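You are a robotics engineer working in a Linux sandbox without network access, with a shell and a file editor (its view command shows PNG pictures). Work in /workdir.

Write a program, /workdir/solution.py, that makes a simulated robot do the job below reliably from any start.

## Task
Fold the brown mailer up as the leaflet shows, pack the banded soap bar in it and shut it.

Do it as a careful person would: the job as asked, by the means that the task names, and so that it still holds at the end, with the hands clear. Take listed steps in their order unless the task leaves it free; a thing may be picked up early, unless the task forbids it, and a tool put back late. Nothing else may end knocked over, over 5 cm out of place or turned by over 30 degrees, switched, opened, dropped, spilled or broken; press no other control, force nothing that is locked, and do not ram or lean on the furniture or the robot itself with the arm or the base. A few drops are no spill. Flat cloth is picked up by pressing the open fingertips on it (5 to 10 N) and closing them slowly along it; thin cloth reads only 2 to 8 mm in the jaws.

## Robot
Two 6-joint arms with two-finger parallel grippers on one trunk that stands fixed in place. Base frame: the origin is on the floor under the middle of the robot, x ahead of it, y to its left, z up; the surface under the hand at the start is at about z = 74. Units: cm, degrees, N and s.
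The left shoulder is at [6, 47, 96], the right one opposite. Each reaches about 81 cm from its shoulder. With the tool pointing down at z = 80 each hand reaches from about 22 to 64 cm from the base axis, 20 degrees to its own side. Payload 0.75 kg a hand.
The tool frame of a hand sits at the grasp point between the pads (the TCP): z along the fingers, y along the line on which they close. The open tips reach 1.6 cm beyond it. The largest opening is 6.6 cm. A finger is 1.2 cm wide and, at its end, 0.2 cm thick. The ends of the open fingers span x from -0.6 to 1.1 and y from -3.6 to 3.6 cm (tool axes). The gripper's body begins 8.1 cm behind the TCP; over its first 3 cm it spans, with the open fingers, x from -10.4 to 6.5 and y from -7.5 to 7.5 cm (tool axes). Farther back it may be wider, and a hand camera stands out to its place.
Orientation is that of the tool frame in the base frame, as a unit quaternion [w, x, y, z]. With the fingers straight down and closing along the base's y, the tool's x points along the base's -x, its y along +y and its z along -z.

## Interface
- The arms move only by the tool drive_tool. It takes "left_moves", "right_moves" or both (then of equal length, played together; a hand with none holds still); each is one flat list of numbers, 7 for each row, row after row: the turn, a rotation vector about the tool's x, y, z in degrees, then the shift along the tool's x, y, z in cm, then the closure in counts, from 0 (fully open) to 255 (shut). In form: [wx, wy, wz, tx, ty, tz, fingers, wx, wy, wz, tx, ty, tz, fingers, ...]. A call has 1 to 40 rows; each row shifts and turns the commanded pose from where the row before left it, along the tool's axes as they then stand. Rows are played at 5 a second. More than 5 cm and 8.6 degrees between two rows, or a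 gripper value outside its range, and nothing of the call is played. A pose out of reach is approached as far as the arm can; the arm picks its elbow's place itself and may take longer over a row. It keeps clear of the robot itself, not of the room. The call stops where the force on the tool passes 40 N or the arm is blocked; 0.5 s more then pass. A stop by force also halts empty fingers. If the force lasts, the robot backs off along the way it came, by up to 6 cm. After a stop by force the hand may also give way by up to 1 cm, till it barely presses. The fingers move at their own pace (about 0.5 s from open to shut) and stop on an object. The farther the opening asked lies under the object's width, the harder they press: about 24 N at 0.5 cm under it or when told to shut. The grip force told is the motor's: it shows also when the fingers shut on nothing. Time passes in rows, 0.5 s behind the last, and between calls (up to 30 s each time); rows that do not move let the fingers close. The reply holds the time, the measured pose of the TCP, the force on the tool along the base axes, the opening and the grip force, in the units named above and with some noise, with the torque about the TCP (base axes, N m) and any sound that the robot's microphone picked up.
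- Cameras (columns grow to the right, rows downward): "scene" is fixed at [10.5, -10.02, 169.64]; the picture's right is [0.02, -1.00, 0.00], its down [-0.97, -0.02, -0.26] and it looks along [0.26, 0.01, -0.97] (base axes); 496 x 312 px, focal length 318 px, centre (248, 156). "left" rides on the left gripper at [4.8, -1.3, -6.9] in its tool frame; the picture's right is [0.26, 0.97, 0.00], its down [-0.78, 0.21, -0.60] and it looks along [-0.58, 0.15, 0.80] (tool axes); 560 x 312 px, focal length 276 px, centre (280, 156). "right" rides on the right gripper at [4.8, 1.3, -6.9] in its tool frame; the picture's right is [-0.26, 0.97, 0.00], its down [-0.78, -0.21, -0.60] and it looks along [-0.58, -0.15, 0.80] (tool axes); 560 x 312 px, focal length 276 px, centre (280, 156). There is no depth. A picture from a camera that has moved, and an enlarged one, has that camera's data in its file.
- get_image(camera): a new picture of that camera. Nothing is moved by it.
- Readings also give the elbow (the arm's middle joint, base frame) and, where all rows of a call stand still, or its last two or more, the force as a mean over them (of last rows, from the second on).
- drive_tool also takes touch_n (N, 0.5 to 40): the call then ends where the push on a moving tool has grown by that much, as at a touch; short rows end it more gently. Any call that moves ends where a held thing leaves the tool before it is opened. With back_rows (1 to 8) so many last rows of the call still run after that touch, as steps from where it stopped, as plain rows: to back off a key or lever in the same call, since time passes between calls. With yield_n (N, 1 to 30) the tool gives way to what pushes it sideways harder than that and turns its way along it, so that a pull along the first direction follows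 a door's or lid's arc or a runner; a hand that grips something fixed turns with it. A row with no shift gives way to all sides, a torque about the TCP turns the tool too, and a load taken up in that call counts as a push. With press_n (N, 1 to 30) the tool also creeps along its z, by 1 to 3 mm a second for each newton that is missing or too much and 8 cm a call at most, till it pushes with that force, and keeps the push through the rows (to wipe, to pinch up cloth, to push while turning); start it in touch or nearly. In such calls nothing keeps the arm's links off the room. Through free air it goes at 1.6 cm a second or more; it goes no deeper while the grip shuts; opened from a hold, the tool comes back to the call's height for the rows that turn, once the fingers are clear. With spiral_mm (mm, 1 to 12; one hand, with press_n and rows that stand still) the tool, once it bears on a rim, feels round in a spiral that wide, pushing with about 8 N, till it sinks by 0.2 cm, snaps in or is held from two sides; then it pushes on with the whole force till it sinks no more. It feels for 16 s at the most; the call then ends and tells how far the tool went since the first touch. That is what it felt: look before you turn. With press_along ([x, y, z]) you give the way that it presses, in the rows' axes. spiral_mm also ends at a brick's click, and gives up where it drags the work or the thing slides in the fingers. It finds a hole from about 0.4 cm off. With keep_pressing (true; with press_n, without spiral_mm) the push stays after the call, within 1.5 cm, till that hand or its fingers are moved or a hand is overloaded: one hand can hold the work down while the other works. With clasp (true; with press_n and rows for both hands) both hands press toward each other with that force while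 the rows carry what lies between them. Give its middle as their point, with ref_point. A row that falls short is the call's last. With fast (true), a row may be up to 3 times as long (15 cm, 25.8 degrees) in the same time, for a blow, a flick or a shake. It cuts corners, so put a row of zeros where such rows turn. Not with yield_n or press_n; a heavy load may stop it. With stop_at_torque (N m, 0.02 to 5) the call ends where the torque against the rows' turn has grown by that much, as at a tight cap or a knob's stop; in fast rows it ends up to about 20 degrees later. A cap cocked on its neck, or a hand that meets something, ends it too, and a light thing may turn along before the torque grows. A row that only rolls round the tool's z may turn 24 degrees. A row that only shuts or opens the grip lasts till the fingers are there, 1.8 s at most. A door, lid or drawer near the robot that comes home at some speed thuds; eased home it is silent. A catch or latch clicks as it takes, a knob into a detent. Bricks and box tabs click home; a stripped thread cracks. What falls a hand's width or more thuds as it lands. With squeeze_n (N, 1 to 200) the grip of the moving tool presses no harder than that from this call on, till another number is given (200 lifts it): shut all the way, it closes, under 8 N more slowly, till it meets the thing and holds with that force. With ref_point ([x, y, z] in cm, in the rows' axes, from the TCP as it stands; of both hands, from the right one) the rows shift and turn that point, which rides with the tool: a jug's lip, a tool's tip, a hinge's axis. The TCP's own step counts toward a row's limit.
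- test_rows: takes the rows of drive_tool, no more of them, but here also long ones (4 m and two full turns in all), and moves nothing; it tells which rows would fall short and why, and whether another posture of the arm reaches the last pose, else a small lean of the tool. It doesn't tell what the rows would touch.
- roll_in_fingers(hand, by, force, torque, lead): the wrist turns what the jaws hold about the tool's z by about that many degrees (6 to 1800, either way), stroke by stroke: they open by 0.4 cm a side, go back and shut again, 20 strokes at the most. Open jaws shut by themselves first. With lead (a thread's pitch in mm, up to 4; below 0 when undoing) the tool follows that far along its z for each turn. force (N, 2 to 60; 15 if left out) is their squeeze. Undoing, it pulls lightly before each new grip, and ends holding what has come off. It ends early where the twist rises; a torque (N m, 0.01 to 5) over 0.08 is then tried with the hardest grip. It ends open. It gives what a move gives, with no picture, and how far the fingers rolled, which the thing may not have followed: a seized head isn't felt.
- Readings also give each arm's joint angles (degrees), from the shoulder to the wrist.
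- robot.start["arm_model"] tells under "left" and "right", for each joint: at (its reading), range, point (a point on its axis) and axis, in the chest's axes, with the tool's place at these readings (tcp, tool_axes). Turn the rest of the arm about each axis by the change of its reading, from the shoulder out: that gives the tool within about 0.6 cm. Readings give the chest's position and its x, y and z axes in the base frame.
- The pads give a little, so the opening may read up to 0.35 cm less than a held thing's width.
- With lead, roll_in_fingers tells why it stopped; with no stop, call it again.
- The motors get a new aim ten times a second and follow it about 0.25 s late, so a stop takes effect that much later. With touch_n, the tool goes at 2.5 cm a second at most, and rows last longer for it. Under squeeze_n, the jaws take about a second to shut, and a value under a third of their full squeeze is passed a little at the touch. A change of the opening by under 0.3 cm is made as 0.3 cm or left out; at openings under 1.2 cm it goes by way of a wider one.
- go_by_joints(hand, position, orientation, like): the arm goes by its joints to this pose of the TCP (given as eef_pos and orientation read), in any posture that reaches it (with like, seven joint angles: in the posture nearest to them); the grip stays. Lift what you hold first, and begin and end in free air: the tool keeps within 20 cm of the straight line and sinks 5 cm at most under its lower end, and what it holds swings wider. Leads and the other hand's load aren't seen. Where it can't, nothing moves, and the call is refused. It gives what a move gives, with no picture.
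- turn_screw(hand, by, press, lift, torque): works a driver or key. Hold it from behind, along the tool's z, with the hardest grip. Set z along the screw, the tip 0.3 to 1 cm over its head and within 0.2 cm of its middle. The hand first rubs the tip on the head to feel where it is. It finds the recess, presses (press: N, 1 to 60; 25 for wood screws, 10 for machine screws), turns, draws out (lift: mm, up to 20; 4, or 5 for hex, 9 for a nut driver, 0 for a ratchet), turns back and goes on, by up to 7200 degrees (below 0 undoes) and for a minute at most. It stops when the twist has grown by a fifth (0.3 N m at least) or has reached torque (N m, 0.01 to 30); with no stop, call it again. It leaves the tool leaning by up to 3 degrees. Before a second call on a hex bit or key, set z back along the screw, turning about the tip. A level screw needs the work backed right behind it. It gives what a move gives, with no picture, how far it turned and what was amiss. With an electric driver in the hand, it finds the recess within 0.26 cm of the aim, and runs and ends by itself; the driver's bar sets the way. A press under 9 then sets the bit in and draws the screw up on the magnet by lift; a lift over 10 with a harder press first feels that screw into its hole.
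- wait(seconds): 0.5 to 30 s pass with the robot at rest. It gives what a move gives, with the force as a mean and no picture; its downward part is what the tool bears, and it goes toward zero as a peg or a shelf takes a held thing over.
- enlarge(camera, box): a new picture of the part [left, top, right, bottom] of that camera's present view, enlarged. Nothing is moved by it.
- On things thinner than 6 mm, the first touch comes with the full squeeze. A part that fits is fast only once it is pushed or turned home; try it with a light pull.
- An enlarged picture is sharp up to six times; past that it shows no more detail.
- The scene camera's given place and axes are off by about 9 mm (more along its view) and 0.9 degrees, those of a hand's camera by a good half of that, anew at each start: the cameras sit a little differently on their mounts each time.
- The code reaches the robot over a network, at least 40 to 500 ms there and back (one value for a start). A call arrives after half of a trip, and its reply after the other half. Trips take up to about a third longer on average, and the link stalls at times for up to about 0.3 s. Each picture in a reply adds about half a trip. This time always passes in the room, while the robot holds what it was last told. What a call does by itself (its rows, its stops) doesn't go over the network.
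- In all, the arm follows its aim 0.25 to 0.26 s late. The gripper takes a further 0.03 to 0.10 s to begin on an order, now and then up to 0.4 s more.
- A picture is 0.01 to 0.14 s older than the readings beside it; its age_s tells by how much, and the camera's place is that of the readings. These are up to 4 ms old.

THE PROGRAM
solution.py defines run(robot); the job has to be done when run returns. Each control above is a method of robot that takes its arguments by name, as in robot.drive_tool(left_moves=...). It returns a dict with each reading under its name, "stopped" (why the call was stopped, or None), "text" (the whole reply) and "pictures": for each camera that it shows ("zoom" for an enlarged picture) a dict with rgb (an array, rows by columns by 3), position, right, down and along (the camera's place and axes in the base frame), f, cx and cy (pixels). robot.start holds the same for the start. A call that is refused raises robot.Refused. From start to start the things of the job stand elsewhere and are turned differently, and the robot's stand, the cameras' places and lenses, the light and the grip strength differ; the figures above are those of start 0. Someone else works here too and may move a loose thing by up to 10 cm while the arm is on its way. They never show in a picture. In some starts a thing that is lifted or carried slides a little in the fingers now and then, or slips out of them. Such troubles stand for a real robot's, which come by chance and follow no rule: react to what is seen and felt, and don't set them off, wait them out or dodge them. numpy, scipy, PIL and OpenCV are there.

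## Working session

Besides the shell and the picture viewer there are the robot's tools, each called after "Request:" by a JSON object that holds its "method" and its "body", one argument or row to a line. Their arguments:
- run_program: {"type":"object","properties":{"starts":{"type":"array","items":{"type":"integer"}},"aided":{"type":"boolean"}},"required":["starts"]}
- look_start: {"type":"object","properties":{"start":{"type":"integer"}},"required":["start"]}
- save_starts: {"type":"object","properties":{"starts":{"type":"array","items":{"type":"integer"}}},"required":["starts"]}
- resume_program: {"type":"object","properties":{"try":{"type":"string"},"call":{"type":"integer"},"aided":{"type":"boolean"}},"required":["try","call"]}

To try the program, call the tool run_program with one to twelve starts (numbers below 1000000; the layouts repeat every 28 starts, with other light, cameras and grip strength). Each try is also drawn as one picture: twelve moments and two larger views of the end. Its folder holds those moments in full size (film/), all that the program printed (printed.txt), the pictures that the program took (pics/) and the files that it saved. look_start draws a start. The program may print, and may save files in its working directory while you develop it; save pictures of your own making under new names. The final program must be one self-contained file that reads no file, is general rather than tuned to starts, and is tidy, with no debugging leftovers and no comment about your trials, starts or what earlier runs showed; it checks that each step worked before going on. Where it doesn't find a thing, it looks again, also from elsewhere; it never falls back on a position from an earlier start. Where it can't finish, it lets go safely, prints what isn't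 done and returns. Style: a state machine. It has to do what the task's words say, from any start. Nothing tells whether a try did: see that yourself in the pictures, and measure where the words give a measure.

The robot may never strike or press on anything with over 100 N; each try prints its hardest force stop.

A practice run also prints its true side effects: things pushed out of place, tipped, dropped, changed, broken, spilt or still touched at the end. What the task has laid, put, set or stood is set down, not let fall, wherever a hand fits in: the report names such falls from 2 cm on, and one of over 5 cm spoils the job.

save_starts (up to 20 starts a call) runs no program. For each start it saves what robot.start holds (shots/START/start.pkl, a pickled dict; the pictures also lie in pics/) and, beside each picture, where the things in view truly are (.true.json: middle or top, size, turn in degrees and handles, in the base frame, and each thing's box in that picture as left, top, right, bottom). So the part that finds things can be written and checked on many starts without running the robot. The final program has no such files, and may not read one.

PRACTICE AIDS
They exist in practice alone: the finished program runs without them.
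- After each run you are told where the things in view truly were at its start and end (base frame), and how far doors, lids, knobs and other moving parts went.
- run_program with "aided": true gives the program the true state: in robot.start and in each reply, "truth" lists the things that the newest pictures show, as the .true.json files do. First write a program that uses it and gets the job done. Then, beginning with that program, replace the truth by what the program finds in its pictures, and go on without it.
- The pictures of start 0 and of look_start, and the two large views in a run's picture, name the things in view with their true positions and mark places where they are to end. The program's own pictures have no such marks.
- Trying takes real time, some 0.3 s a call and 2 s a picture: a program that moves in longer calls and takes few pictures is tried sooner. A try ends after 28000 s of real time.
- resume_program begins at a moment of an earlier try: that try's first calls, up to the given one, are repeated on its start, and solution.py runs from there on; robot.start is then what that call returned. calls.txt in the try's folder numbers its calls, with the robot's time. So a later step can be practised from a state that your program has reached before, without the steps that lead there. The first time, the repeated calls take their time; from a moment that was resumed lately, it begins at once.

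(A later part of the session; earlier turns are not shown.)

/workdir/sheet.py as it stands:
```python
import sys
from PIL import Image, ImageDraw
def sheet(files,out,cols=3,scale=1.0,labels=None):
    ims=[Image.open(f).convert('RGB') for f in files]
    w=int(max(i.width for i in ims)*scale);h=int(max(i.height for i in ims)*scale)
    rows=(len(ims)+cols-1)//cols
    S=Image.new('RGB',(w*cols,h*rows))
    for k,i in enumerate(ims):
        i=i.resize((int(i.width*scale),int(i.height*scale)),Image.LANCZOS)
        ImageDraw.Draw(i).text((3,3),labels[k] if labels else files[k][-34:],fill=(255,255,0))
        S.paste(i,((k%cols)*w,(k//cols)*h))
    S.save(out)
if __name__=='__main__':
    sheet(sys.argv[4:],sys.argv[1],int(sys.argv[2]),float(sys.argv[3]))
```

```bash
cd /workdir; cut -c1-260 runs/080_start1/out.txt; echo; cut -c1-260 runs/080_start9/out.txt
```

```text
== 0 find the flat mailer 
   survey [ 34.7   -7.42 -23.52] [ 34.61  -7.49 -23.52] 0.97 11
   survey [ 34.7   -7.42 -23.52] [ 34.62  -7.48 -23.54] 0.96 10
   calibrated [ 34.35  -8.06 -24.01] 0.14 [-0.04  0.04 -0.4   1.18  0.33 -0.01] [ 0.21 -0.05  0.25 -1.49  0.35 -4.22]
   frame off [-0.15 -0.16 -0.01]
[1] look 104s [ 34.4  -8.2 -24. ] fit 1.00  | off [ 0.  -0.1 -0. ]  
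== 1 raise the front wall 
   confirm [0.04 0.13 0.03] 0.81
[2] look 136s [36.1  1.3  5. ] fit 0.99  | off [ 0.  -0.1  0. ]  
   confirm [-0.02  0.13 -0.01] 0.85
[3] look 166s [35.8  1.2  9. ] fit 0.97  | off [ 0.1 -0.1 -1. ]  
   confirm [-0.05  0.07 -0.  ] 0.91
  .4 pried r miss [-0.1  0.1 -0.4] F [-9  4 -3] gap 5.21 | [-0. -0.  1.]  front=14
  .5 pried r miss [ 3.2 -1.4 -0.4] F [-1 -1  1] gap 4.99 | [-0. -0.  1.]  front=9
  .6 swept r miss [0.  0.3 0. ] F [-3  0  2] gap 2.51 | [1.2 0.6 3. ]  front=129
[7] look 244s [37.1  1.6 11.7] fit 0.99 front=74 | off [ 0.2 -0.  -0.3]  
== 2 raise the back wall 
   confirm [-0.03  0.07 -0.03] 0.97
[8] look 280s [35.8  0.9 10.2] fit 0.98 front=74 | off [ 0.1 -0.  -0.8]  
   confirm [-0.06  0.2  -0.04] 0.93
  .9 half l miss [ 0.1  0.1 -0.1] F [-1  0 -2] gap 6.6 | [ 0.2 -0.3 -0.2]  back=27 front=74
  .10 143 l miss [0.2 0.1 0.1] F [ 3 -2  0] gap 6.6 | [ 0.  -0.3  0.8]  back=138 front=74 lid=15 Rbe=-4 Rw=-3
[11] look 383s [35.9  0.2  9.9] fit 0.95 back=77 front=74 lid=6 | off [ 0.1 -0.1 -0.1]  
== 3 crease the back wall 
   confirm [0.02 0.09 0.02] 0.92
  .12 pressed l miss [-1.4 -1.3  1.4] F [ 0  0 13] gap 0.0 | [0.  0.1 0.1]  back=150 front=73 Lbe=-33 lid=10 Rbe=-33
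[13] look 443s [35.4 -0.1 10.8] fit 0.92 back=90 front=73 Lbe=-16 lid=4 Rbe=-16 | off [ 0.1 -0.1 -0.2]  
== 4 fold the left ears in 
   confirm [0.08 0.07 0.  ] 0.84
  .14 left back ear l miss [0.2 0.  0.1] F [ 0 -2 -3] gap 0.0 | [-0.2  0.1  1.2]  back=79 front=72 Lbe=142 lid=4 Rbe=-16
  .15 left front ear l miss [-0.3 -0.2 -0.1] F [ 1  0 -2] gap 0.0 | [-0.2 -0.   1.2]  back=79 front=67 Lbe=82 Lfe=144 lid=4 Rbe=-16
[16] look 540s [35.2 -0.4 11.1] fit 0.94 back=79 front=67 Lbe=84 Lfe=89 lid=5 Rbe=-15 | off [ 0.  -0.  -0.9]  Lfe+6
== 5 fold the right ears in 
   confirm [ 0.02 -0.02 -0.09] 0.89
  .17 right back ear r miss [-0.3  0.4 -0.3] F [-2 -1 -1] gap 0.0 | [-0.   0.   0.9]  back=78 front=67 Lbe=82 Lfe=83 lid=4 Rbe=146
  .18 right front ear r miss [-0.4  0.6  0.3] F [ 6  5 -1] gap 0.0 | [-0.   0.1  0.9]  back=78 front=67 Lbe=82 Lfe=83 lid=4 Rbe=84 Rfe=147
[19] look 623s [35.1 -0.3 11. ] fit 0.96 back=78 front=67 Lbe=84 Lfe=88 lid=5 Rbe=93 Rfe=90 | off [ 0.1 -0.1 -0.9]  Lfe+5 Rfe+5
== 6 roll the left wall in 
   confirm [0.03 0.03 0.07] 0.94
  .20 raised l miss [0.5 0.2 0.1] F [ 1  1 -2] gap 6.6 | [0.  0.1 0.9]  back=85 front=87 Lbe=90 Lfe=90 Li=12 Lo=90 Lt=17 lid=4 Rbe=84 Rfe=84
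   !! 703.0 {'stopped': 'stopped in row 4 (left hand): the held thing left the tool; the commanded pose is now the measured one', 'stopped in row 4 (left hand)': 'the held thing left the tool; the commanded pose is now the measured one'}
TROUBLE roll the left wall in stopped in row 4 (left hand): the held thing left the tool; the commanded pose is now the measured one
  .21 trouble  | [-0.2  0.2  2.9]  back=85 front=87 Lbe=90 Lfe=90 Li=83 Lo=90 Lt=82 lid=4 Rbe=84 Rfe=84
[22] look 722s [35.  -0.1 13.6] fit 0.93 back=83 front=74 Lbe=89 Lfe=82 Li=52 Lo=51 Lt=47 lid=7 Rbe=97 Rfe=93 | off [ 0.1 -0.1 -0.4]  Lbe+7 Li+10 Rfe+8
== 6 roll the left wall in (try 1)
   confirm [ 0.05  0.08 -0.07] 0.91
  .23 squeezed l miss [ 0.1  0.  -0.2] F [0 1 0] gap 0.19 | [-0.1  0.1  2.4]  back=89 front=88 Lbe=84 Lfe=90 Li=71 Lo=4 Lt=83 lid=4 Rbe=84 Rfe=84
  .24 latched l miss [ 0.  -0.1 -0. ] F [ 2 -4 -1] gap 0.19 | [-0.1 -0.   2.4]  back=88 front=92 Lbe=82 Lfe=90 Li=42 Lo=17 Lt=52 lid=4 Rbe=84 Rfe=84
  .25 squeezed l miss [-0.  -0.  -0.5] F [  6 -11 -10] gap 0.19 | [-0.2  0.1  2.4]  back=88 front=88 Lbe=82 Lfe=90 Li=42 Lo=17 Lt=52 lid=4 Rbe=84 Rfe=84
  .26 latched l miss [ 0.  -0.2  0. ] F [ 3 -7 -2] gap 0.19 | [-0.2 -0.1  2.4]  back=87 front=92 Lbe=82 Lfe=90 Li=42 Lo=17 Lt=52 lid=4 Rbe=84 Rfe=84
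  .27 squeezed l miss [-0.  -0.  -0.4] F [-2  5  0] gap 0.19 | [-0.2 -0.1  2.4]  back=87 front=89 Lbe=82 Lfe=90 Li=42 Lo=17 Lt=52 lid=4 Rbe=84 Rfe=84
  .28 latched l miss [-0.  -0.1  0.1] F [-3  2  1] gap 0.19 | [-0.2 -0.1  2.4]  back=87 front=91 Lbe=82 Lfe=90 Li=42 Lo=17 Lt=52 lid=4 Rbe=84 Rfe=84
  .29 squeezed l miss [-0.1 -0.1 -0.5] F [  5 -11  -6] gap 0.19 | [-0.2 -0.   2.4]  back=87 front=88 Lbe=82 Lfe=90 Li=41 Lo=17 Lt=51 lid=4 Rbe=84 Rfe=84
  .30 latched l miss [ 0.  -0.1  0. ] F [ 2 -4 -1] gap 0.19 | [-0.3 -0.1  2.4]  back=86 front=92 Lbe=82 Lfe=90 Li=41 Lo=18 Lt=51 lid=4 Rbe=84 Rfe=84
TROUBLE roll the left wall in the left tab did not click
  .31 trouble  | [-0.3 -0.1  2.4]  back=86 front=92 Lbe=82 Lfe=90 Li=41 Lo=18 Lt=51 lid=4 Rbe=84 Rfe=84
[32] look 837s [34.8 -0.3 15.7] fit 0.93 back=85 front=74 Lbe=87 Lfe=78 Li=38 Lo=16 Lt=39 lid=6 Rbe=98 Rfe=94 | off [ 0.  -0.1 -0.3]  Lfe-6 Lbe+6 Rfe+10
== 6 roll the left wall in (try 2)
   confirm [ 0.01 -0.06  0.01] 0.89
[33] look 876s [35.4  0.7  9.3] fit 0.96 back=83 front=74 Lbe=85 Lfe=73 Li=34 Lo=16 Lt=42 lid=6 Rbe=97 Rfe=96 | off [ 0.1 -0.  -0.7]  Lfe-11 Rfe+11
   confirm [-0.02  0.05 -0.09] 0.95
  .34 raised l miss [-0.2 -0.4 -0. ] F [ 0 -1 -2] gap 6.6 | [-0.3  0.1  1.7]  back=88 front=87 Lbe=82 Lfe=83 Li=36 Lo=22 lid=4 Rbe=83 Rfe=84
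  .35 squeezed l miss [-0.4  0.1 -0.8] F [  7 -11  -5] gap 0.19 | [-0.4  0.1  2.7]  back=88 front=87 Lbe=82 Lfe=90 Li=34 Lo=16 Lt=41 lid=4 Rbe=83 Rfe=84
  .36 latched l miss [ 0.  -0.2  0.1] F [ 5 -8  2] gap 0.19 | [-0.5  0.   2.7]  back=88 front=91 Lbe=82 Lfe=92 Li=34 Lo=16 Lt=41 lid=4 Rbe=83 Rfe=84
  .37 squeezed l miss [-0.3 -0.  -0.6] F [ 3 -6 -2] gap 0.19 | [-0.5  0.   2.7]  back=88 front=88 Lbe=82 Lfe=91 Li=34 Lo=16 Lt=41 lid=4 Rbe=83 Rfe=84
  .38 latched l miss [ 0.  -0.2  0.1] F [ 4 -4  0] gap 0.19 | [-0.5 -0.1  2.7]  back=88 front=92 Lbe=82 Lfe=92 Li=34 Lo=16 Lt=41 lid=4 Rbe=83 Rfe=84
  .39 squeezed l miss [-0.3 -0.1 -0.7] F [ 4 -6 -1] gap 0.19 | [-0.5  0.   2.7]  back=88 front=88 Lbe=82 Lfe=91 Li=34 Lo=16 Lt=41 lid=4 Rbe=83 Rfe=84
  .40 latched l miss [-0.  -0.2  0. ] F [ 4 -8  0] gap 0.19 | [-0.5 -0.1  2.7]  back=87 front=92 Lbe=82 Lfe=92 Li=34 Lo=16 Lt=41 lid=4 Rbe=83 Rfe=84
  .41 squeezed l miss [-0.2  0.1 -0.7] F [ 0  2 -3] gap 0.22 | [-0.5 -0.1  2.7]  back=87 front=88 Lbe=82 Lfe=88 Li=34 Lo=16 Lt=41 lid=4 Rbe=83 Rfe=84
  .42 latched l miss [ 0.1 -0.2  0. ] F [ 5 -7  3] gap 0.19 | [-0.5 -0.1  2.7]  back=87 front=92 Lbe=82 Lfe=94 Li=34 Lo=16 Lt=41 lid=4 Rbe=83 Rfe=84
TROUBLE roll the left wall in the left tab did not click
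  .43 trouble  | [-0.5 -0.2  2.7]  back=87 front=92 Lbe=82 Lfe=94 Li=34 Lo=16 Lt=41 lid=4 Rbe=83 Rfe=84
[44] look 1022s [35.   0.6 12. ] fit 0.95 back=86 front=74 Lbe=87 Lfe=69 Li=35 Lo=15 Lt=40 lid=6 Rbe=98 Rfe=98 | off [ 0.1 -0.1 -0. ]  Lfe-14 Lbe+6 Rfe+14
== 6 roll the left wall in (try 3)
   confirm [-0.    0.08 -0.01] 0.94
  .45 raised l miss [ 0.1 -0.1  0.1] F [-4  2 -2] gap 6.57 | [0.  0.3 1. ]  back=88 front=86 Lbe=82 Lfe=83 Li=36 Lo=21 lid=4 Rbe=83 Rfe=84
  .46 squeezed l miss [-0.1 -0.  -0.2] F [ 4 -7  0] gap 0.19 | [-0.1  0.2  2. ]  back=88 front=86 Lbe=82 Lfe=92 Li=36 Lo=16 Lt=44 lid=4 Rbe=83 Rfe=84
  .47 latched l miss [ 0.  -0.1  0.1] F [-1 -1 -1] gap 0.19 | [-0.1 -0.1  2. ]  back=88 front=92 Lbe=82 Lfe=91 Li=36 Lo=16 Lt=44 lid=4 Rbe=83 Rfe=84
  .48 squeezed l miss [-0.1  0.  -0.5] F [ 4 -7 -3] gap 0.19 | [-0.2 -0.   2. ]  back=88 front=88 Lbe=82 Lfe=89 Li=36 Lo=16 Lt=44 lid=4 Rbe=83 Rfe=84
  .49 latched l miss [-0.  -0.1  0.1] F [-4  4  0] gap 0.19 | [-0.2 -0.1  2. ]  back=88 front=91 Lbe=82 Lfe=91 Li=36 Lo=16 Lt=44 lid=4 Rbe=83 Rfe=84
  .50 squeezed l miss [-0.2 -0.1 -0.6] F [ 2 -4 -4] gap 0.19 | [-0.2 -0.   2. ]  back=87 front=87 Lbe=82 Lfe=90 Li=36 Lo=16 Lt=44 lid=4 Rbe=83 Rfe=84
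  .51 latched l miss [-0.  -0.1  0.1] F [-1 -1  2] gap 0.19 | [-0.3 -0.1  2. ]  back=87 front=91 Lbe=82 Lfe=92 Li=36 Lo=16 Lt=44 lid=4 Rbe=83 Rfe=84
  .52 squeezed l miss [-0.1  0.  -0.7] F [-2  1 -3] gap 0.22 | [-0.3 -0.1  2. ]  back=87 front=87 Lbe=82 Lfe=89 Li=36 Lo=16 Lt=44 lid=4 Rbe=83 Rfe=84
  .53 latched l miss [ 0.  -0.1  0.1] F [0 0 0] gap 0.19 | [-0.3 -0.1  2. ]  back=87 front=91 Lbe=82 Lfe=91 Li=36 Lo=16 Lt=44 lid=4 Rbe=83 Rfe=84
TROUBLE roll the left wall in the left tab did not click
  .54 trouble  | [-0.3 -0.1  2. ]  back=87 front=91 Lbe=82 Lfe=91 Li=36 Lo=16 Lt=44 lid=4 Rbe=83 Rfe=84
[55] look 1168s [34.9  0.4 13.9] fit 0.94 back=86 front=74 Lbe=87 Lfe=66 Li=38 Lo=15 Lt=37 lid=7 Rbe=100 Rfe=100 | off [ 0.1 -0.1 -0.1]  Lfe-18 Lbe+5 Rfe+15
RESULT 6 1172s

== 0 find the flat mailer 
   survey [34.68  2.09 34.33] [34.69  2.11 34.27] 0.8 11
   survey [34.68  2.09 34.33] [34.68  2.11 34.28] 0.8 10
   calibrated [33.42  0.62 34.88] 0.05 [ 0.5  -0.02 -0.57 -0.59  1.94 -0.6 ] [ 0.66  0.1  -0.12 -1.44  0.14  2.08]
   frame off [-0.28 -0.18 -0.12]
[1] look 103s [33.5  0.7 34.9] fit 0.99  | off [ 0.1  0.  -0. ]  
== 1 raise the front wall 
   confirm [-0.14 -0.04  0.  ] 0.89
[2] look 139s [35.5  0.9 11.7] fit 0.98  | off [0.1 0.  0.8]  
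   confirm [-0.04  0.08 -0.  ] 0.92
  .3 pried r miss [ 0.2  0.  -0.6] F [-7 10 -6] gap 5.12 | [0.1 0.1 0.2]  front=14
  .4 pried r miss [ 3.3 -1.2  0.2] F [-6 -7 -1] gap 4.95 | [0.  0.1 0.2]  front=12
  .5 swept r miss [ 0.5 -0.5 -0.3] F [ 2  1 -2] gap 2.5 | [0.2 0.2 1.2]  front=12
[6] look 230s [35.8  1.2 13.2] fit 0.99 front=11 | off [0.1 0.  0.3]  
== 1 raise the front wall (try 1)
   confirm [-0.04  0.05  0.04] 0.96
  .7 pried r miss [ 0.3  0.  -0.1] F [-12  -2   1] gap 5.2 | [-0.4  0.1 -0.3]  front=30
  .8 pried r miss [ 1.9 -0.6 -0.1] F [-7 -6 -1] gap 5.05 | [-0.4  0.1 -0.3]  front=72
  .9 swept r miss [-0.6 -0.  -0.2] F [-4 -3  4] gap 2.6 | [-0.2  0.1  0.7]  front=138 Lfe=-8 Rfe=-8
[10] look 314s [35.7  1.3 14.2] fit 0.99 front=80 | off [0.1 0.  0.3]  
== 2 raise the back wall 
   confirm [-0.13  0.08  0.07] 0.99
[11] look 343s [35.5  0.9  9.6] fit 0.99 front=80 | off [0.1 0.1 0.7]  
   confirm [ 0.05 -0.28 -0.  ] 0.95
  .12 half l miss [0.4 0.2 0.1] F [-5  2  1] gap 6.6 | [ 0.1 -0.4 -1.7]  back=26 front=80
  .13 143 l miss [ 0.2 -0.  -0.1] F [ 2 -3  1] gap 6.6 | [-0.4 -0.4  1.3]  back=138 front=80 lid=14 Rbe=-5
[14] look 441s [35.2  0.3 10.2] fit 0.96 back=80 front=80 | off [ 0.  -0.   0.3]  
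== 3 crease the back wall 
   confirm [-0.04 -0.1  -0.04] 0.95
  .15 pressed l miss [-1.  -1.2  1.3] F [ 3 -4 15] gap 0.0 | [-0.   0.  -0.3]  back=150 front=80 Lbe=-34 lid=6 Rbe=-34
[16] look 496s [34.9  0.1 10.8] fit 0.97 back=91 front=80 Lbe=-17 Rbe=-17 | off [ 0.1  0.  -0.1]  
== 4 fold the left ears in 
   confirm [ 0.03 -0.15  0.03] 0.91
  .17 left back ear l miss [ 0.1  0.  -0. ] F [-2  2 -1] gap 0.0 | [-0.1 -0.   0.1]  back=81 front=79 Lbe=139 lid=3 Rbe=-16
  .18 left front ear l miss [-0.5 -0.3  0.2] F [-4  6 -2] gap 0.0 | [-0.1 -0.1  0.1]  back=81 front=74 Lbe=80 Lfe=147 lid=3 Rbe=-16
[19] look 585s [34.7 -0.3 10.9] fit 0.97 back=83 front=75 Lbe=84 Lfe=84 Rbe=-17 | off [-0.  0.  0.]  
== 5 fold the right ears in 
   confirm [-0.03  0.09 -0.09] 0.93
  .20 right back ear r miss [-1.4  0.6 -0.7] F [ 1  4 -3] gap 0.0 | [-0.1 -0.  -1. ]  back=83 front=74 Lbe=80 Lfe=85 lid=3 Rbe=133
  .21 right front ear r miss [-0.7  0.1  0.1] F [ 0 -2  0] gap 0.0 | [ 0.   0.1 -0. ]  back=79 front=72 Lbe=80 Lfe=85 Rbe=61 Rfe=150
[22] look 668s [34.7 -0.  11.4] fit 0.98 back=80 front=72 Lbe=83 Lfe=82 Rbe=61 Rfe=92 | off [0.1 0.  0.5]  
== 6 roll the left wall in 
   confirm [-0.06 -0.13 -0.05] 0.99
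  .23 raised l miss [0.5 0.2 0.3] F [-3  5 -1] gap 6.6 | [-0.3  0.1  0.5]  back=85 front=87 Lbe=90 Lfe=90 Li=12 Lo=90 Lt=17 lid=4 Rbe=61 Rfe=87
  .24 squeezed l miss [ 0.3 -0.2  0.3] F [0 0 0] gap 1.55 | [-0.4 -0.   1.5]  back=84 front=87 Lbe=90 Lfe=90 Li=88 Lo=90 Lt=79 lid=3 Rbe=61 Rfe=87
  .25 lifted l miss [ 0.4 -0.   0.4] F [-3  5  2] gap 0.82 | [-0.2 -0.2  1.5] TILT 1 back=84 front=88 Lbe=90 Lfe=90 Li=111 Lo=90 Lt=69 lid=3 Rbe=61 Rfe=87
   !! 757.9 {'heard': 'click'}
  .26 latched l miss [ 0.  -0.   0.2] F [-6 10  0] gap 0.82 | [-0.1 -0.3  0.5]  back=88 front=88 lid=3 Rbe=61 Rfe=87
[27] look 778s [ 35.3   2.  -11.7] fit 0.91 back=90 front=89 Rbe=63 Rfe=92 | off [0.1 0.  0.4]  Lfe-7 Lbe-6 Rfe+6
== 7 roll the right wall in 
   confirm [-0.08  0.2   0.09] 0.87
  .28 raised r miss [-0.1  0.1  0. ] F [-1 -1  1] gap 6.5 | [-0.3 -0.1 -0.4] TILT 2 back=88 front=90 lid=3 Rbe=65 Rfe=87
  .29 squeezed r miss [ 0.2 -0.2 -0.4] F [ 0  0 -1] gap 0.2 | [-0.4 -0.  -2.4] TILT 2 back=89 front=90 Rbe=65 Rfe=89 Ro=5 Rt=32
  .30 latched r miss [-0.   0.1  0.1] F [1 4 1] gap 0.17 | [-0.4 -0.  -2.4]  back=89 front=90 Rbe=65 Rfe=91 Ro=5 Rt=32
  .31 squeezed r miss [ 0.1 -0.2 -0.7] F [ 6 11 -4] gap 0.2 | [-0.4 -0.  -2.4] TILT 1 back=89 front=90 Rbe=65 Rfe=89 Ro=5 Rt=32
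  .32 latched r miss [0.  0.1 0. ] F [3 5 0] gap 0.2 | [-0.4 -0.  -2.4]  back=89 front=91 Rbe=65 Rfe=90 Ro=5 Rt=32
  .33 squeezed r miss [ 0.1 -0.3 -0.6] F [ 3  8 -2] gap 0.2 | [-0.4 -0.1 -2.4] TILT 2 back=89 front=90 Rbe=65 Rfe=88 Ro=5 Rt=32
  .34 latched r miss [0.  0.  0.1] F [-3 -4  0] gap 0.2 | [-0.3 -0.1 -2.4] TILT 1 back=89 front=90 Rbe=65 Rfe=91 Ro=5 Rt=32
  .35 squeezed r miss [ 0.1 -0.1 -0.6] F [ 2  5 -2] gap 0.2 | [-0.3 -0.1 -2.4] TILT 2 back=89 front=90 Rbe=65 Rfe=89 Ro=5 Rt=32
  .36 latched r miss [-0.   0.1  0.1] F [ 6 12  0] gap 0.17 | [-0.3 -0.  -2.4] TILT 1 back=89 front=90 Rbe=65 Rfe=92 Ro=5 Rt=32
TROUBLE roll the right wall in the right tab did not click
  .37 trouble  | [-0.3 -0.  -2.4] TILT 1 back=89 front=90 Rbe=65 Rfe=92 Ro=5 Rt=32
[38] look 908s [ 35.    1.7 -13.7] fit 0.86 back=90 front=91 Rbe=66 Rfe=93 Ro=17 | off [0.  0.  0.4]  Lfe-7 Lbe-6 Rfe+6 Ro+13 Rt-32
== 7 roll the right wall in (try 1)
   confirm [-0.09  0.17 -0.01] 0.84
  .39 raised r miss [-0.1  0.2  0.1] F [-4 -5  0] gap 6.58 | [-0.3 -0.  -1.4] TILT 1 back=88 front=90 lid=3 Rbe=66 Rfe=87
  .40 squeezed r miss [-0.2  0.1 -0.2] F [2 6 0] gap 0.2 | [-0.3 -0.  -2.4] TILT 1 back=89 front=90 Rbe=66 Rfe=90 Ro=6 Rt=32
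  .41 latched r miss [-0.   0.1  0.1] F [-1 -1  1] gap 0.2 | [-0.3 -0.  -2.4] TILT 1 back=89 front=90 Rbe=66 Rfe=91 Ro=6 Rt=32
  .42 squeezed r miss [-0.2 -0.  -0.7] F [ 2  5 -3] gap 0.2 | [-0.3 -0.1 -2.4] TILT 2 back=89 front=90 Rbe=66 Rfe=89 Ro=6 Rt=32
  .43 latched r miss [-0.   0.   0.1] F [-4 -9  0] gap 0.17 | [-0.4 -0.  -2.4]  back=89 front=91 Rbe=66 Rfe=92 Ro=6 Rt=32
  .44 squeezed r miss [-0.2 -0.1 -0.9] F [ 1  2 -5] gap 0.2 | [-0.4 -0.1 -3.4] TILT 2 back=89 front=90 Rbe=66 Rfe=88 Ro=6 Rt=32
  .45 latched r miss [0.  0.1 0. ] F [3 6 0] gap 0.17 | [-0.4 -0.  -3.4]  back=89 front=91 Rbe=66 Rfe=92 Ro=6 Rt=32
  .46 squeezed r miss [-0.1 -0.2 -1. ] F [ 3  5 -6] gap 0.2 | [-0.4 -0.  -3.4] TILT 2 back=89 front=90 Rbe=66 Rfe=88 Ro=6 Rt=32
  .47 latched r miss [-0.  0.  0.] F [1 1 0] gap 0.2 | [-0.4 -0.  -3.4] TILT 1 back=89 front=90 Rbe=66 Rfe=90 Ro=6 Rt=32
TROUBLE roll the right wall in the right tab did not click
  .48 trouble  | [-0.4 -0.  -3.4] TILT 1 back=89 front=90 Rbe=66 Rfe=90 Ro=6 Rt=32
[49] look 1040s [33.7  2.3 -9.4] fit 0.93 back=90 front=106 Rbe=66 Rfe=93 Ri=17 Ro=6 Rt=17 | off [ 0.1 -0.   0.7]  Lfe-7 Lbe-6 Rfe+8 Rt-15 Ri+17
== 7 roll the right wall in (try 2)
   confirm [-0.03  0.15 -0.06] 0.88
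[50] look 1071s [ 35.5   2.6 -12.5] fit 0.93 back=90 front=90 Rbe=66 Rfe=93 Ri=16 Ro=5 Rt=18 | off [0.1 0.1 0.6]  Lfe-7 Lbe-6 Rfe+8 Rt-14 Ri+17
   confirm [-0.07  0.13  0.03] 0.92
  .51 raised r miss [0.1 0.2 0.3] F [2 0 2] gap 6.58 | [-0.5 -0.1 -0.6] TILT 1 back=88 front=90 Rbe=73 Rfe=85
  .52 squeezed r miss [-0.  -0.  -0.2] F [-1  0  0] gap 0.2 | [-0.6  0.  -1.6] TILT 1 back=89 front=90 Rbe=74 Rfe=90 Ro=6 Rt=33
  .53 latched r miss [0.  0.1 0. ] F [5 9 0] gap 0.17 | [-0.6  0.  -1.6]  back=89 front=91 Rbe=74 Rfe=91 Ro=6 Rt=33
  .54 squeezed r miss [-0.1 -0.1 -0.7] F [ 9 16 -3] gap 0.2 | [-0.6  0.  -2.6] TILT 1 back=89 front=90 Rbe=74 Rfe=88 Ro=6 Rt=33
  .55 latched r miss [0.  0.1 0.1] F [3 4 1] gap 0.17 | [-0.6  0.  -2.6]  back=89 front=91 Rbe=74 Rfe=92 Ro=6 Rt=33
  .56 squeezed r miss [-0.  -0.1 -0.8] F [11 18 -4] gap 0.2 | [-0.6  0.  -2.6] TILT 1 back=89 front=90 Rbe=74 Rfe=88 Ro=6 Rt=33
  .57 latched r miss [0.  0.1 0.1] F [2 3 2] gap 0.2 | [-0.6  0.1 -2.6]  back=89 front=91 Rbe=74 Rfe=90 Ro=6 Rt=33
  .58 squeezed r miss [-0.2 -0.1 -0.8] F [ 4  7 -3] gap 0.2 | [-0.6  0.  -2.6] TILT 1 back=89 front=90 Rbe=74 Rfe=88 Ro=6 Rt=33
  .59 latched r miss [-0.   0.1  0.1] F [-3 -3  1] gap 0.2 | [-0.6  0.1 -2.6]  back=89 front=91 Rbe=74 Rfe=90 Ro=6 Rt=33
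TROUBLE roll the right wall in the right tab did not click
  .60 trouble  | [-0.6  0.1 -2.6]  back=89 front=90 Rbe=74 Rfe=90 Ro=6 Rt=33
[61] look 1199s [ 34.9   2.7 -14.2] fit 0.95 back=90 front=91 Rbe=73 Rfe=95 Ri=18 Ro=6 Rt=17 | off [ 0.   0.  -0.1]  Lfe-7 Lbe-6 Rfe+8 Rt-15 Ri+18
== 7 roll the right wall in (try 3)
   confirm [-0.09  0.17  0.02] 0.94
  .62 raised r miss [ 0.2 -0.   0.2] F [-4 -6  0] gap 6.6 | [-0.  -0.1 -0.9] TILT 1 front=90 Rbe=87 Rfe=88 Ri=8 Rt=61
  .63 squeezed r miss [ 0.3 -0.2 -0.3] F [-2 -7 -2] gap 0.85 | [-0.2 -0.1 -2.9] TILT 1 back=89 front=88 Rbe=90 Rfe=90 Ri=111 Ro=90 Rt=69
   !! 1269.6 {'heard': 'click'}
  .64 latched r miss [ 0. -0.  0.] F [-4 -7  1] gap 0.85 | [-0.1 -0.1 -2.9]  back=89 front=88
[65] look 1287s [ 34.7   2.9 -15.4] fit 0.90 back=90 front=90 | off [0.  0.  0.7]  Lfe-7 Lbe-6
== 8 open the lid wide 
   confirm [-0.12  0.16 -0.04] 0.87
  .66 opened r miss [-0.4  0.4 -0.1] F [-4 -3  1] gap 0.0 | [-0.2 -0.1 -1.1]  back=86 front=89 lid=-75 Rbe=89 Rfe=89
[67] look 1340s [32.2 -2.1 -0.7] fit 0.94 back=88 front=90 lid=-42 | off [ 0.  -0.   0.4]  Lfe-7 Lbe-6 Rfe+6 Rbe-16
== 9 pack the soap bar 
   soap Soap(centre=array([ 41.17, -26.37,  74.  ]), yaw=12.73640211651984, width=5.1, height=3.0, miss=0.07473262101366568) (array([  40.86,  -26.49, -168.12]), 75.5, 0)
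   near Soap(centre=array([ 43.54, -26.17,  74.  ]), yaw=10.484557645754109, width=5.1, height=3.0, miss=0.5779094883403042)
   gap 5.03
   gap 5.03
   gap 5.03
   gap 5.03
  .68 down r miss [0.1 0.  0.2] F [-4 -6  2] gap 5.03 | [-0.   0.  -0.4]  back=89 front=89 lid=-43
[69] look 1387s [32.2 -2.1 -0.7] fit 0.95 back=88 front=90 lid=-42 | off [ 0.1 -0.   0.4]  Lfe-7 Lbe-6 Rfe+6 Rbe-16
== 10 fold the tuck flap 
   confirm [-0.22  0.04  0.24] 0.94
  .70 twisted r miss [ 0.  -0.   0.1] F [1 1 1] gap 0.2 | [ 0.1 -0.1 -0.4]  back=89 lid=-43 tuck=118
[71] look 1448s [32.3 -2.3 -0.8] fit 0.97 back=89 front=90 lid=-43 tuck=67 | off [ 0.1 -0.   0.3]  Lfe-7 Lbe-6 Rfe+6 Rbe-16
== 11 turn the wings in 
   confirm [-0.18  0.05  0.16] 0.93
  .72 twisted l miss [-0.1 -0.2  0.1] F [-5  7 -2] gap 0.17 | [ 0.1 -0.2 -0.3]  back=90 Lw=99 lid=-44 tuck=67
  .73 twisted r miss [ 0.3 -0.   0.1] F [ 0 -3 -1] gap 0.17 | [ 0.2 -0.1 -0.3]  back=90 Lw=55 lid=-43 Rw=99 tuck=67
[74] look 1512s [32.7 -2.4 -1. ] fit 0.94 back=88 front=89 Lw=57 lid=-41 Rw=56 tuck=68 | off [ 0.  -0.   0.1]  Lfe-7 Lbe-6 Rfe+6 Rbe-16
== 12 fold the right wing 
   confirm [-0.05  0.06  0.13] 0.93
  .75 crimped r miss [ 0.3 -0.5 -0.4] F [-4 -4 -2] gap 1.07 | [ 0.7  0.6 -0.1]  back=90 Lw=58 lid=-42 Rw=160 tuck=67
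[76] look 1556s [33.1 -2.1 -0.5] fit 0.96 back=89 front=89 Lw=58 lid=-40 Rw=96 tuck=67 | off [ 0.1 -0.   0.6]  Lfe-7 Lbe-6 Rfe+6 Rbe-16
== 13 fold the left wing 
   confirm [-0.04 -0.13 -0.24] 0.92
  .77 crimped l miss [ 0.2  0.3 -0.3] F [0 2 0] gap 1.15 | [ 0.7 -0.5 -1.6]  back=90 Lw=161 lid=-42 Rw=96 tuck=67
[78] look 1601s [33.6 -2.3 -1.6] fit 0.97 back=88 front=89 Lw=95 lid=-40 Rw=95 tuck=68 | off [ 0.1 -0.   0.5]  Lfe-7 Lbe-6 Rfe+6 Rbe-16
== 14 shut the lid 
   confirm [0.01 0.09 0.03] 0.97
  .79 lowered r miss [-1.1  0.4 -0.2] F [-4 -2  0] gap 0.0 | [0.1 0.2 1.5]  front=90 Lbe=89 Lfe=89 Li=84 Lo=90 Lt=95 Lw=93 Rw=93
  .80 tucked r miss [ 0.9 -0.4  0.1] F [ 2  2 -2] gap 3.55 | [0.1 0.2 1.5]  back=90 front=90 Lbe=89 Lfe=89 Li=84 Lo=90 Lt=95 Lw=93 lid=-42 Rw=93
  .81 74 r miss [-0.4 -0.2 -0.1] F [-4 -7 -1] gap 6.55 | [0.4 7.1 2.5] TILT 18 back=90 front=90 Lw=93
  .82 pressed r miss [-0.4 -1.  -1.2] F [2 3 0] gap 6.55 | [0.4 7.2 2.5] TILT 18 back=90 front=90 Lw=93
[83] look 1688s [36.7  9.9 22.8] fit 0.16 back=80 front=89 Lw=93 lid=11 Rw=95 tuck=65 | off [ 0.5 -7.  50.9] TILT 76 back-10 lid+53 tuck+11 Lfe-7 Lbe-6 Rfe+6
[84] look 1693s [34.8 10.1 52.7] fit 0.23 back=90 front=90 Lw=95 lid=20 Rw=96 tuck=85 | off [ 4.4 -6.5 42.8] TILT 75 lid+62 tuck+31 Lfe-7 Lbe-6 Rfe+6
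[85] look 1699s [37.4  9.   1.8] fit 0.13 back=74 front=89 Lw=100 lid=20 Rw=95 | off [-2.2 -5.9 64.9] TILT 75 back-16 lid+61 tuck-54 Lfe-7 Lbe-6 Lw+7 Rfe+6
END Lost('the mailer is not seen standing on the table') Traceback (most recent call last):
  File "solution.py", line 1635, in run
    index,tries=(index+1,0) if attempt(job,STATES[index]) else (index,tries+1)
                               ~~~~~~~^^^^^^^^^^^^^^^^^^^
  File "solution.py", line 1536, in attempt
    job.look(*state.parts)
    ~~~~~~~~^^^^^^^^^^^^^^
  File "solution.py", line 838, in look
    raise Lost("the mailer is not seen standing on the table")
<run_path>.Lost: the mailer is not seen standing on the table

RESULT 14 1699s
```

```bash
cd /workdir && ls -la --time-style=full-iso runs/080_start1 | awk '{print $7,$9}' | sort | sed -n '1,4p;$p'; ls -la --time-style=full-iso runs/080_start9 | awk '{print $7,$9}' | sort | sed -n '1,4p;$p'; ls runs/080_start9 | head -100 | tr '\n' ' '; cat runs/080_start9/printed.txt | tail; head -5 runs/080_start9/calls.txt
```

```text
 
00:00:00.000000000 calls.txt
00:00:00.000000000 film.png
03:22:51.335155253 ..
03:46:55.475216164 .
 
00:00:00.000000000 calls.txt
00:00:00.000000000 film.png
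03:22:51.167169433 solution.py
03:59:26.523247842 .
calls.txt film film.png look_001.pkl look_002.pkl look_006.pkl look_010.pkl look_011.pkl look_014.pkl look_016.pkl look_019.pkl look_022.pkl look_027.pkl look_038.pkl look_049.pkl look_050.pkl look_061.pkl look_065.pkl look_067.pkl look_069.pkl look_071.pkl look_074.pkl look_076.pkl look_078.pkl look_083.pkl look_084.pkl look_085.pkl out.txt pics printed.txt solution.py state_1.txt state_10.txt state_11.txt state_12.txt state_13.txt state_14.txt state_1a.txt state_2.txt state_3.txt state_4.txt state_5.txt state_6.txt state_7.txt state_7a.txt state_7ab.txt state_7abc.txt state_8.txt state_9.txt v_003_pried.png v_004_pried.png v_005_swept.png v_007_pried.png v_008_pried.png v_009_swept.png v_012_half.png v_013_143.png v_015_pressed.png v_017_left back ear.png v_018_left front ear.png v_020_right back ear.png v_021_right front ear.png v_023_raised.png v_024_squeezed.png v_025_lifted.png v_026_latched.png v_028_raised.png v_029_squeezed.png v_030_latched.png v_031_squeezed.png v_032_latched.png v_033_squeezed.png v_034_latched.png v_035_squeezed.png v_036_latched.png v_037_trouble.png v_039_raised.png v_040_squeezed.png v_041_latched.png v_042_squeezed.png v_043_latched.png v_044_squeezed.png v_045_latched.png v_046_squeezed.png v_047_latched.png v_048_trouble.png v_051_raised.png v_052_squeezed.png v_053_latched.png v_054_squeezed.png v_055_latched.png v_056_squeezed.png v_057_latched.png v_058_squeezed.png v_059_latched.png v_060_trouble.png v_062_raised.png v_063_squeezed.png v_064_latched.png v_066_opened.png roll the right wall in: the right tab did not click
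roll the right wall in: the right tab did not click
roll the right wall in: the right tab did not click
1 3.3 s drive_tool
2 3.5 s enlarge
3 7.6 s drive_tool
4 7.8 s get_image
5 11.1 s drive_tool
```

```bash
cd /workdir && r=runs/080_start9; python3 sheet.py /tmp/s.png 3 0.9 $r/v_023* $r/v_028* $r/v_029* $r/v_039* $r/v_062* $r/v_077* $r/v_079* $r/v_080* $r/v_081*
```

```text
(no output)
```

View /tmp/s.png

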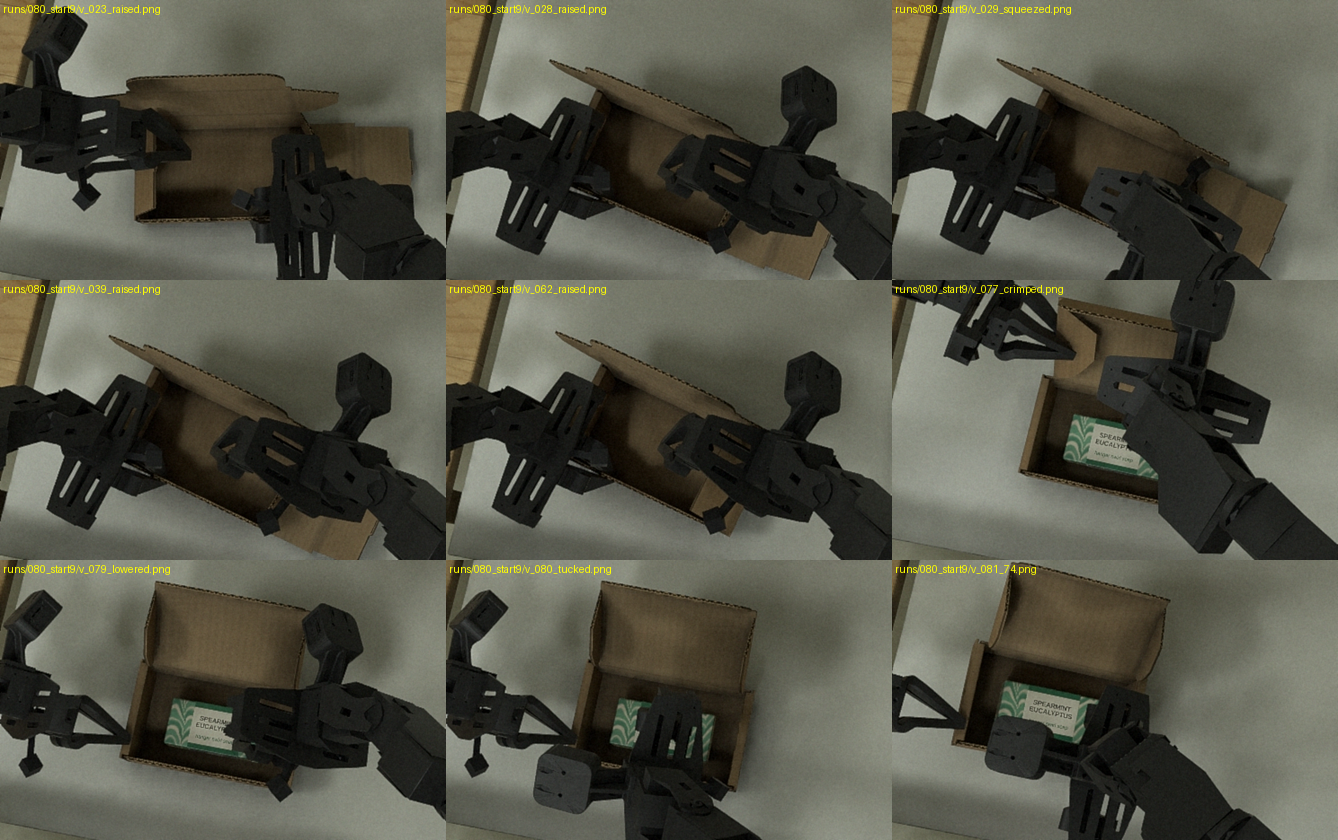

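```bash
cd /workdir && awk '$2>690 && $2<712' runs/080_start1/calls.txt; grep -n "58\|tucked\|74" runs/075*/out.txt | cut -c1-220 | head; cat runs/079_start0/solution.py | head -40; cat runs/079_start0/printed.txt | cut -c1-300 | head -20
```

```text
334 690.8 s drive_tool
335 692.5 s drive_tool
336 697.1 s drive_tool
337 700.4 s drive_tool
338 703.0 s drive_tool
339 703.3 s enlarge
340 705.2 s drive_tool
341 708.0 s drive_tool
342 709.7 s drive_tool
1:   58 r miss [ 0.19 -0.36 -0.06] F [1. 0. 0.] gap 0.0
2:[49] 58 M [33.4 -1.6] 1.0 (0, 74.1) back=91 front=90 Lw=93 lid=54 Rw=94 tuck=67
3:[50] set M [33.4 -1.6] 1.0 (0, 74.1) back=91 front=90 Lw=93 lid=21 Rw=94 tuck=67
5:[51] 42 M [33.4 -1.6] 1.0 (0, 74.1) back=91 front=90 Lw=93 lid=42 Rw=94 tuck=71
6:   tucked r miss [0.09 0.19 0.4 ] F [-2.  1.  1.] gap 3.61
7:[52] tucked M [33.4 -1.6] 2.0 (0, 74.1) back=90 front=90 Lw=93 lid=52 Rw=94 tuck=118
9:[53] 72 M [33.4 -1.6] 2.0 (0, 74.1) back=90 front=90 Lw=93 lid=71 Rw=94 tuck=124
10:   74 r miss [ 0.37 -0.24 -0.25] F [ 3.  4. -0.] gap 6.61
11:[54] 74 M [33.4 -1.6] 1.0 (0, 74.1) back=91 front=90 Lw=93 lid=75 Rw=94 tuck=101
13:[55] pressed M [33.3 -1.6] 1.0 (0, 74.1) back=91 front=89 Lw=93 lid=91 Rw=94 tuck=88
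def run(robot):
    out=open('out.txt','w')
    def say(tag,r):
        print(tag,r['right_eef_pos'],r['stopped'],[l for l in r['text'].split('\n') if not any(l.startswith(k+':') for k in r)],[k for k in r if k not in robot.start],file=out,flush=True)
    say('up',robot.drive_tool(right_moves=[0,0,0,0,0,-1,0]))
    say('far',robot.drive_tool(right_moves=[0,0,0,-4,0,0,0]*9))
    say('still',robot.drive_tool(right_moves=[0,0,0,0,0,0,0]))
    say('back',robot.drive_tool(right_moves=[0,0,0,4,0,0,0]*4))
    say('joints',robot.go_by_joints(hand='right',position=[32,-25,100],orientation=[0,0,1,0]))
    say('still',robot.drive_tool(right_moves=[0,0,0,0,0,0,0]))
    say('self',robot.drive_tool(right_moves=[0,0,0,0,3,0,0]*9))
    say('back',robot.drive_tool(right_moves=[0,0,0,0,-3,0,0]*9))
```

```bash
cd /workdir && cut -c1-330 runs/079_start0/out.txt; cat runs/079_start0/calls.txt
```

```text
up [35.45, -29.44, 101.73] None [] ["right joints allow a turn about the tool's z of"]
far [57.48, -29.17, 100.59] None [] ['right hand out of reach, approached as far as the arm can', "right joints allow a turn about the tool's z of"]
still [57.54, -29.15, 100.89] None [] ['left_mean force', 'right_mean force', "right joints allow a turn about the tool's z of"]
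back [41.75, -29.58, 101.49] None [] ["right joints allow a turn about the tool's z of"]
joints [32.03, -25.09, 99.28] None [] []
still [32.01, -25.11, 99.25] None [] ['left_mean force', 'right_mean force', "right joints allow a turn about the tool's z of"]
self [36.5, -7.99, 99.29] stopped in row 9 (right hand): the force on the tool passed its limit at 40 N (the readings are from after the stop) (hand on the other arm); the commanded pose is now the measured one [] ['right hand out of reach, approached as far as the arm can', "right joints allow a turn about the tool's z of", 'st
back [31.5, -34.23, 100.62] None [] ["right joints allow a turn about the tool's z of", 'stops so far']
1 0.8 s drive_tool
2 3.1 s drive_tool
3 3.9 s drive_tool
4 5.4 s drive_tool
5 6.5 s go_by_joints
6 7.3 s drive_tool
7 9.9 s drive_tool
8 12.3 s drive_tool
```

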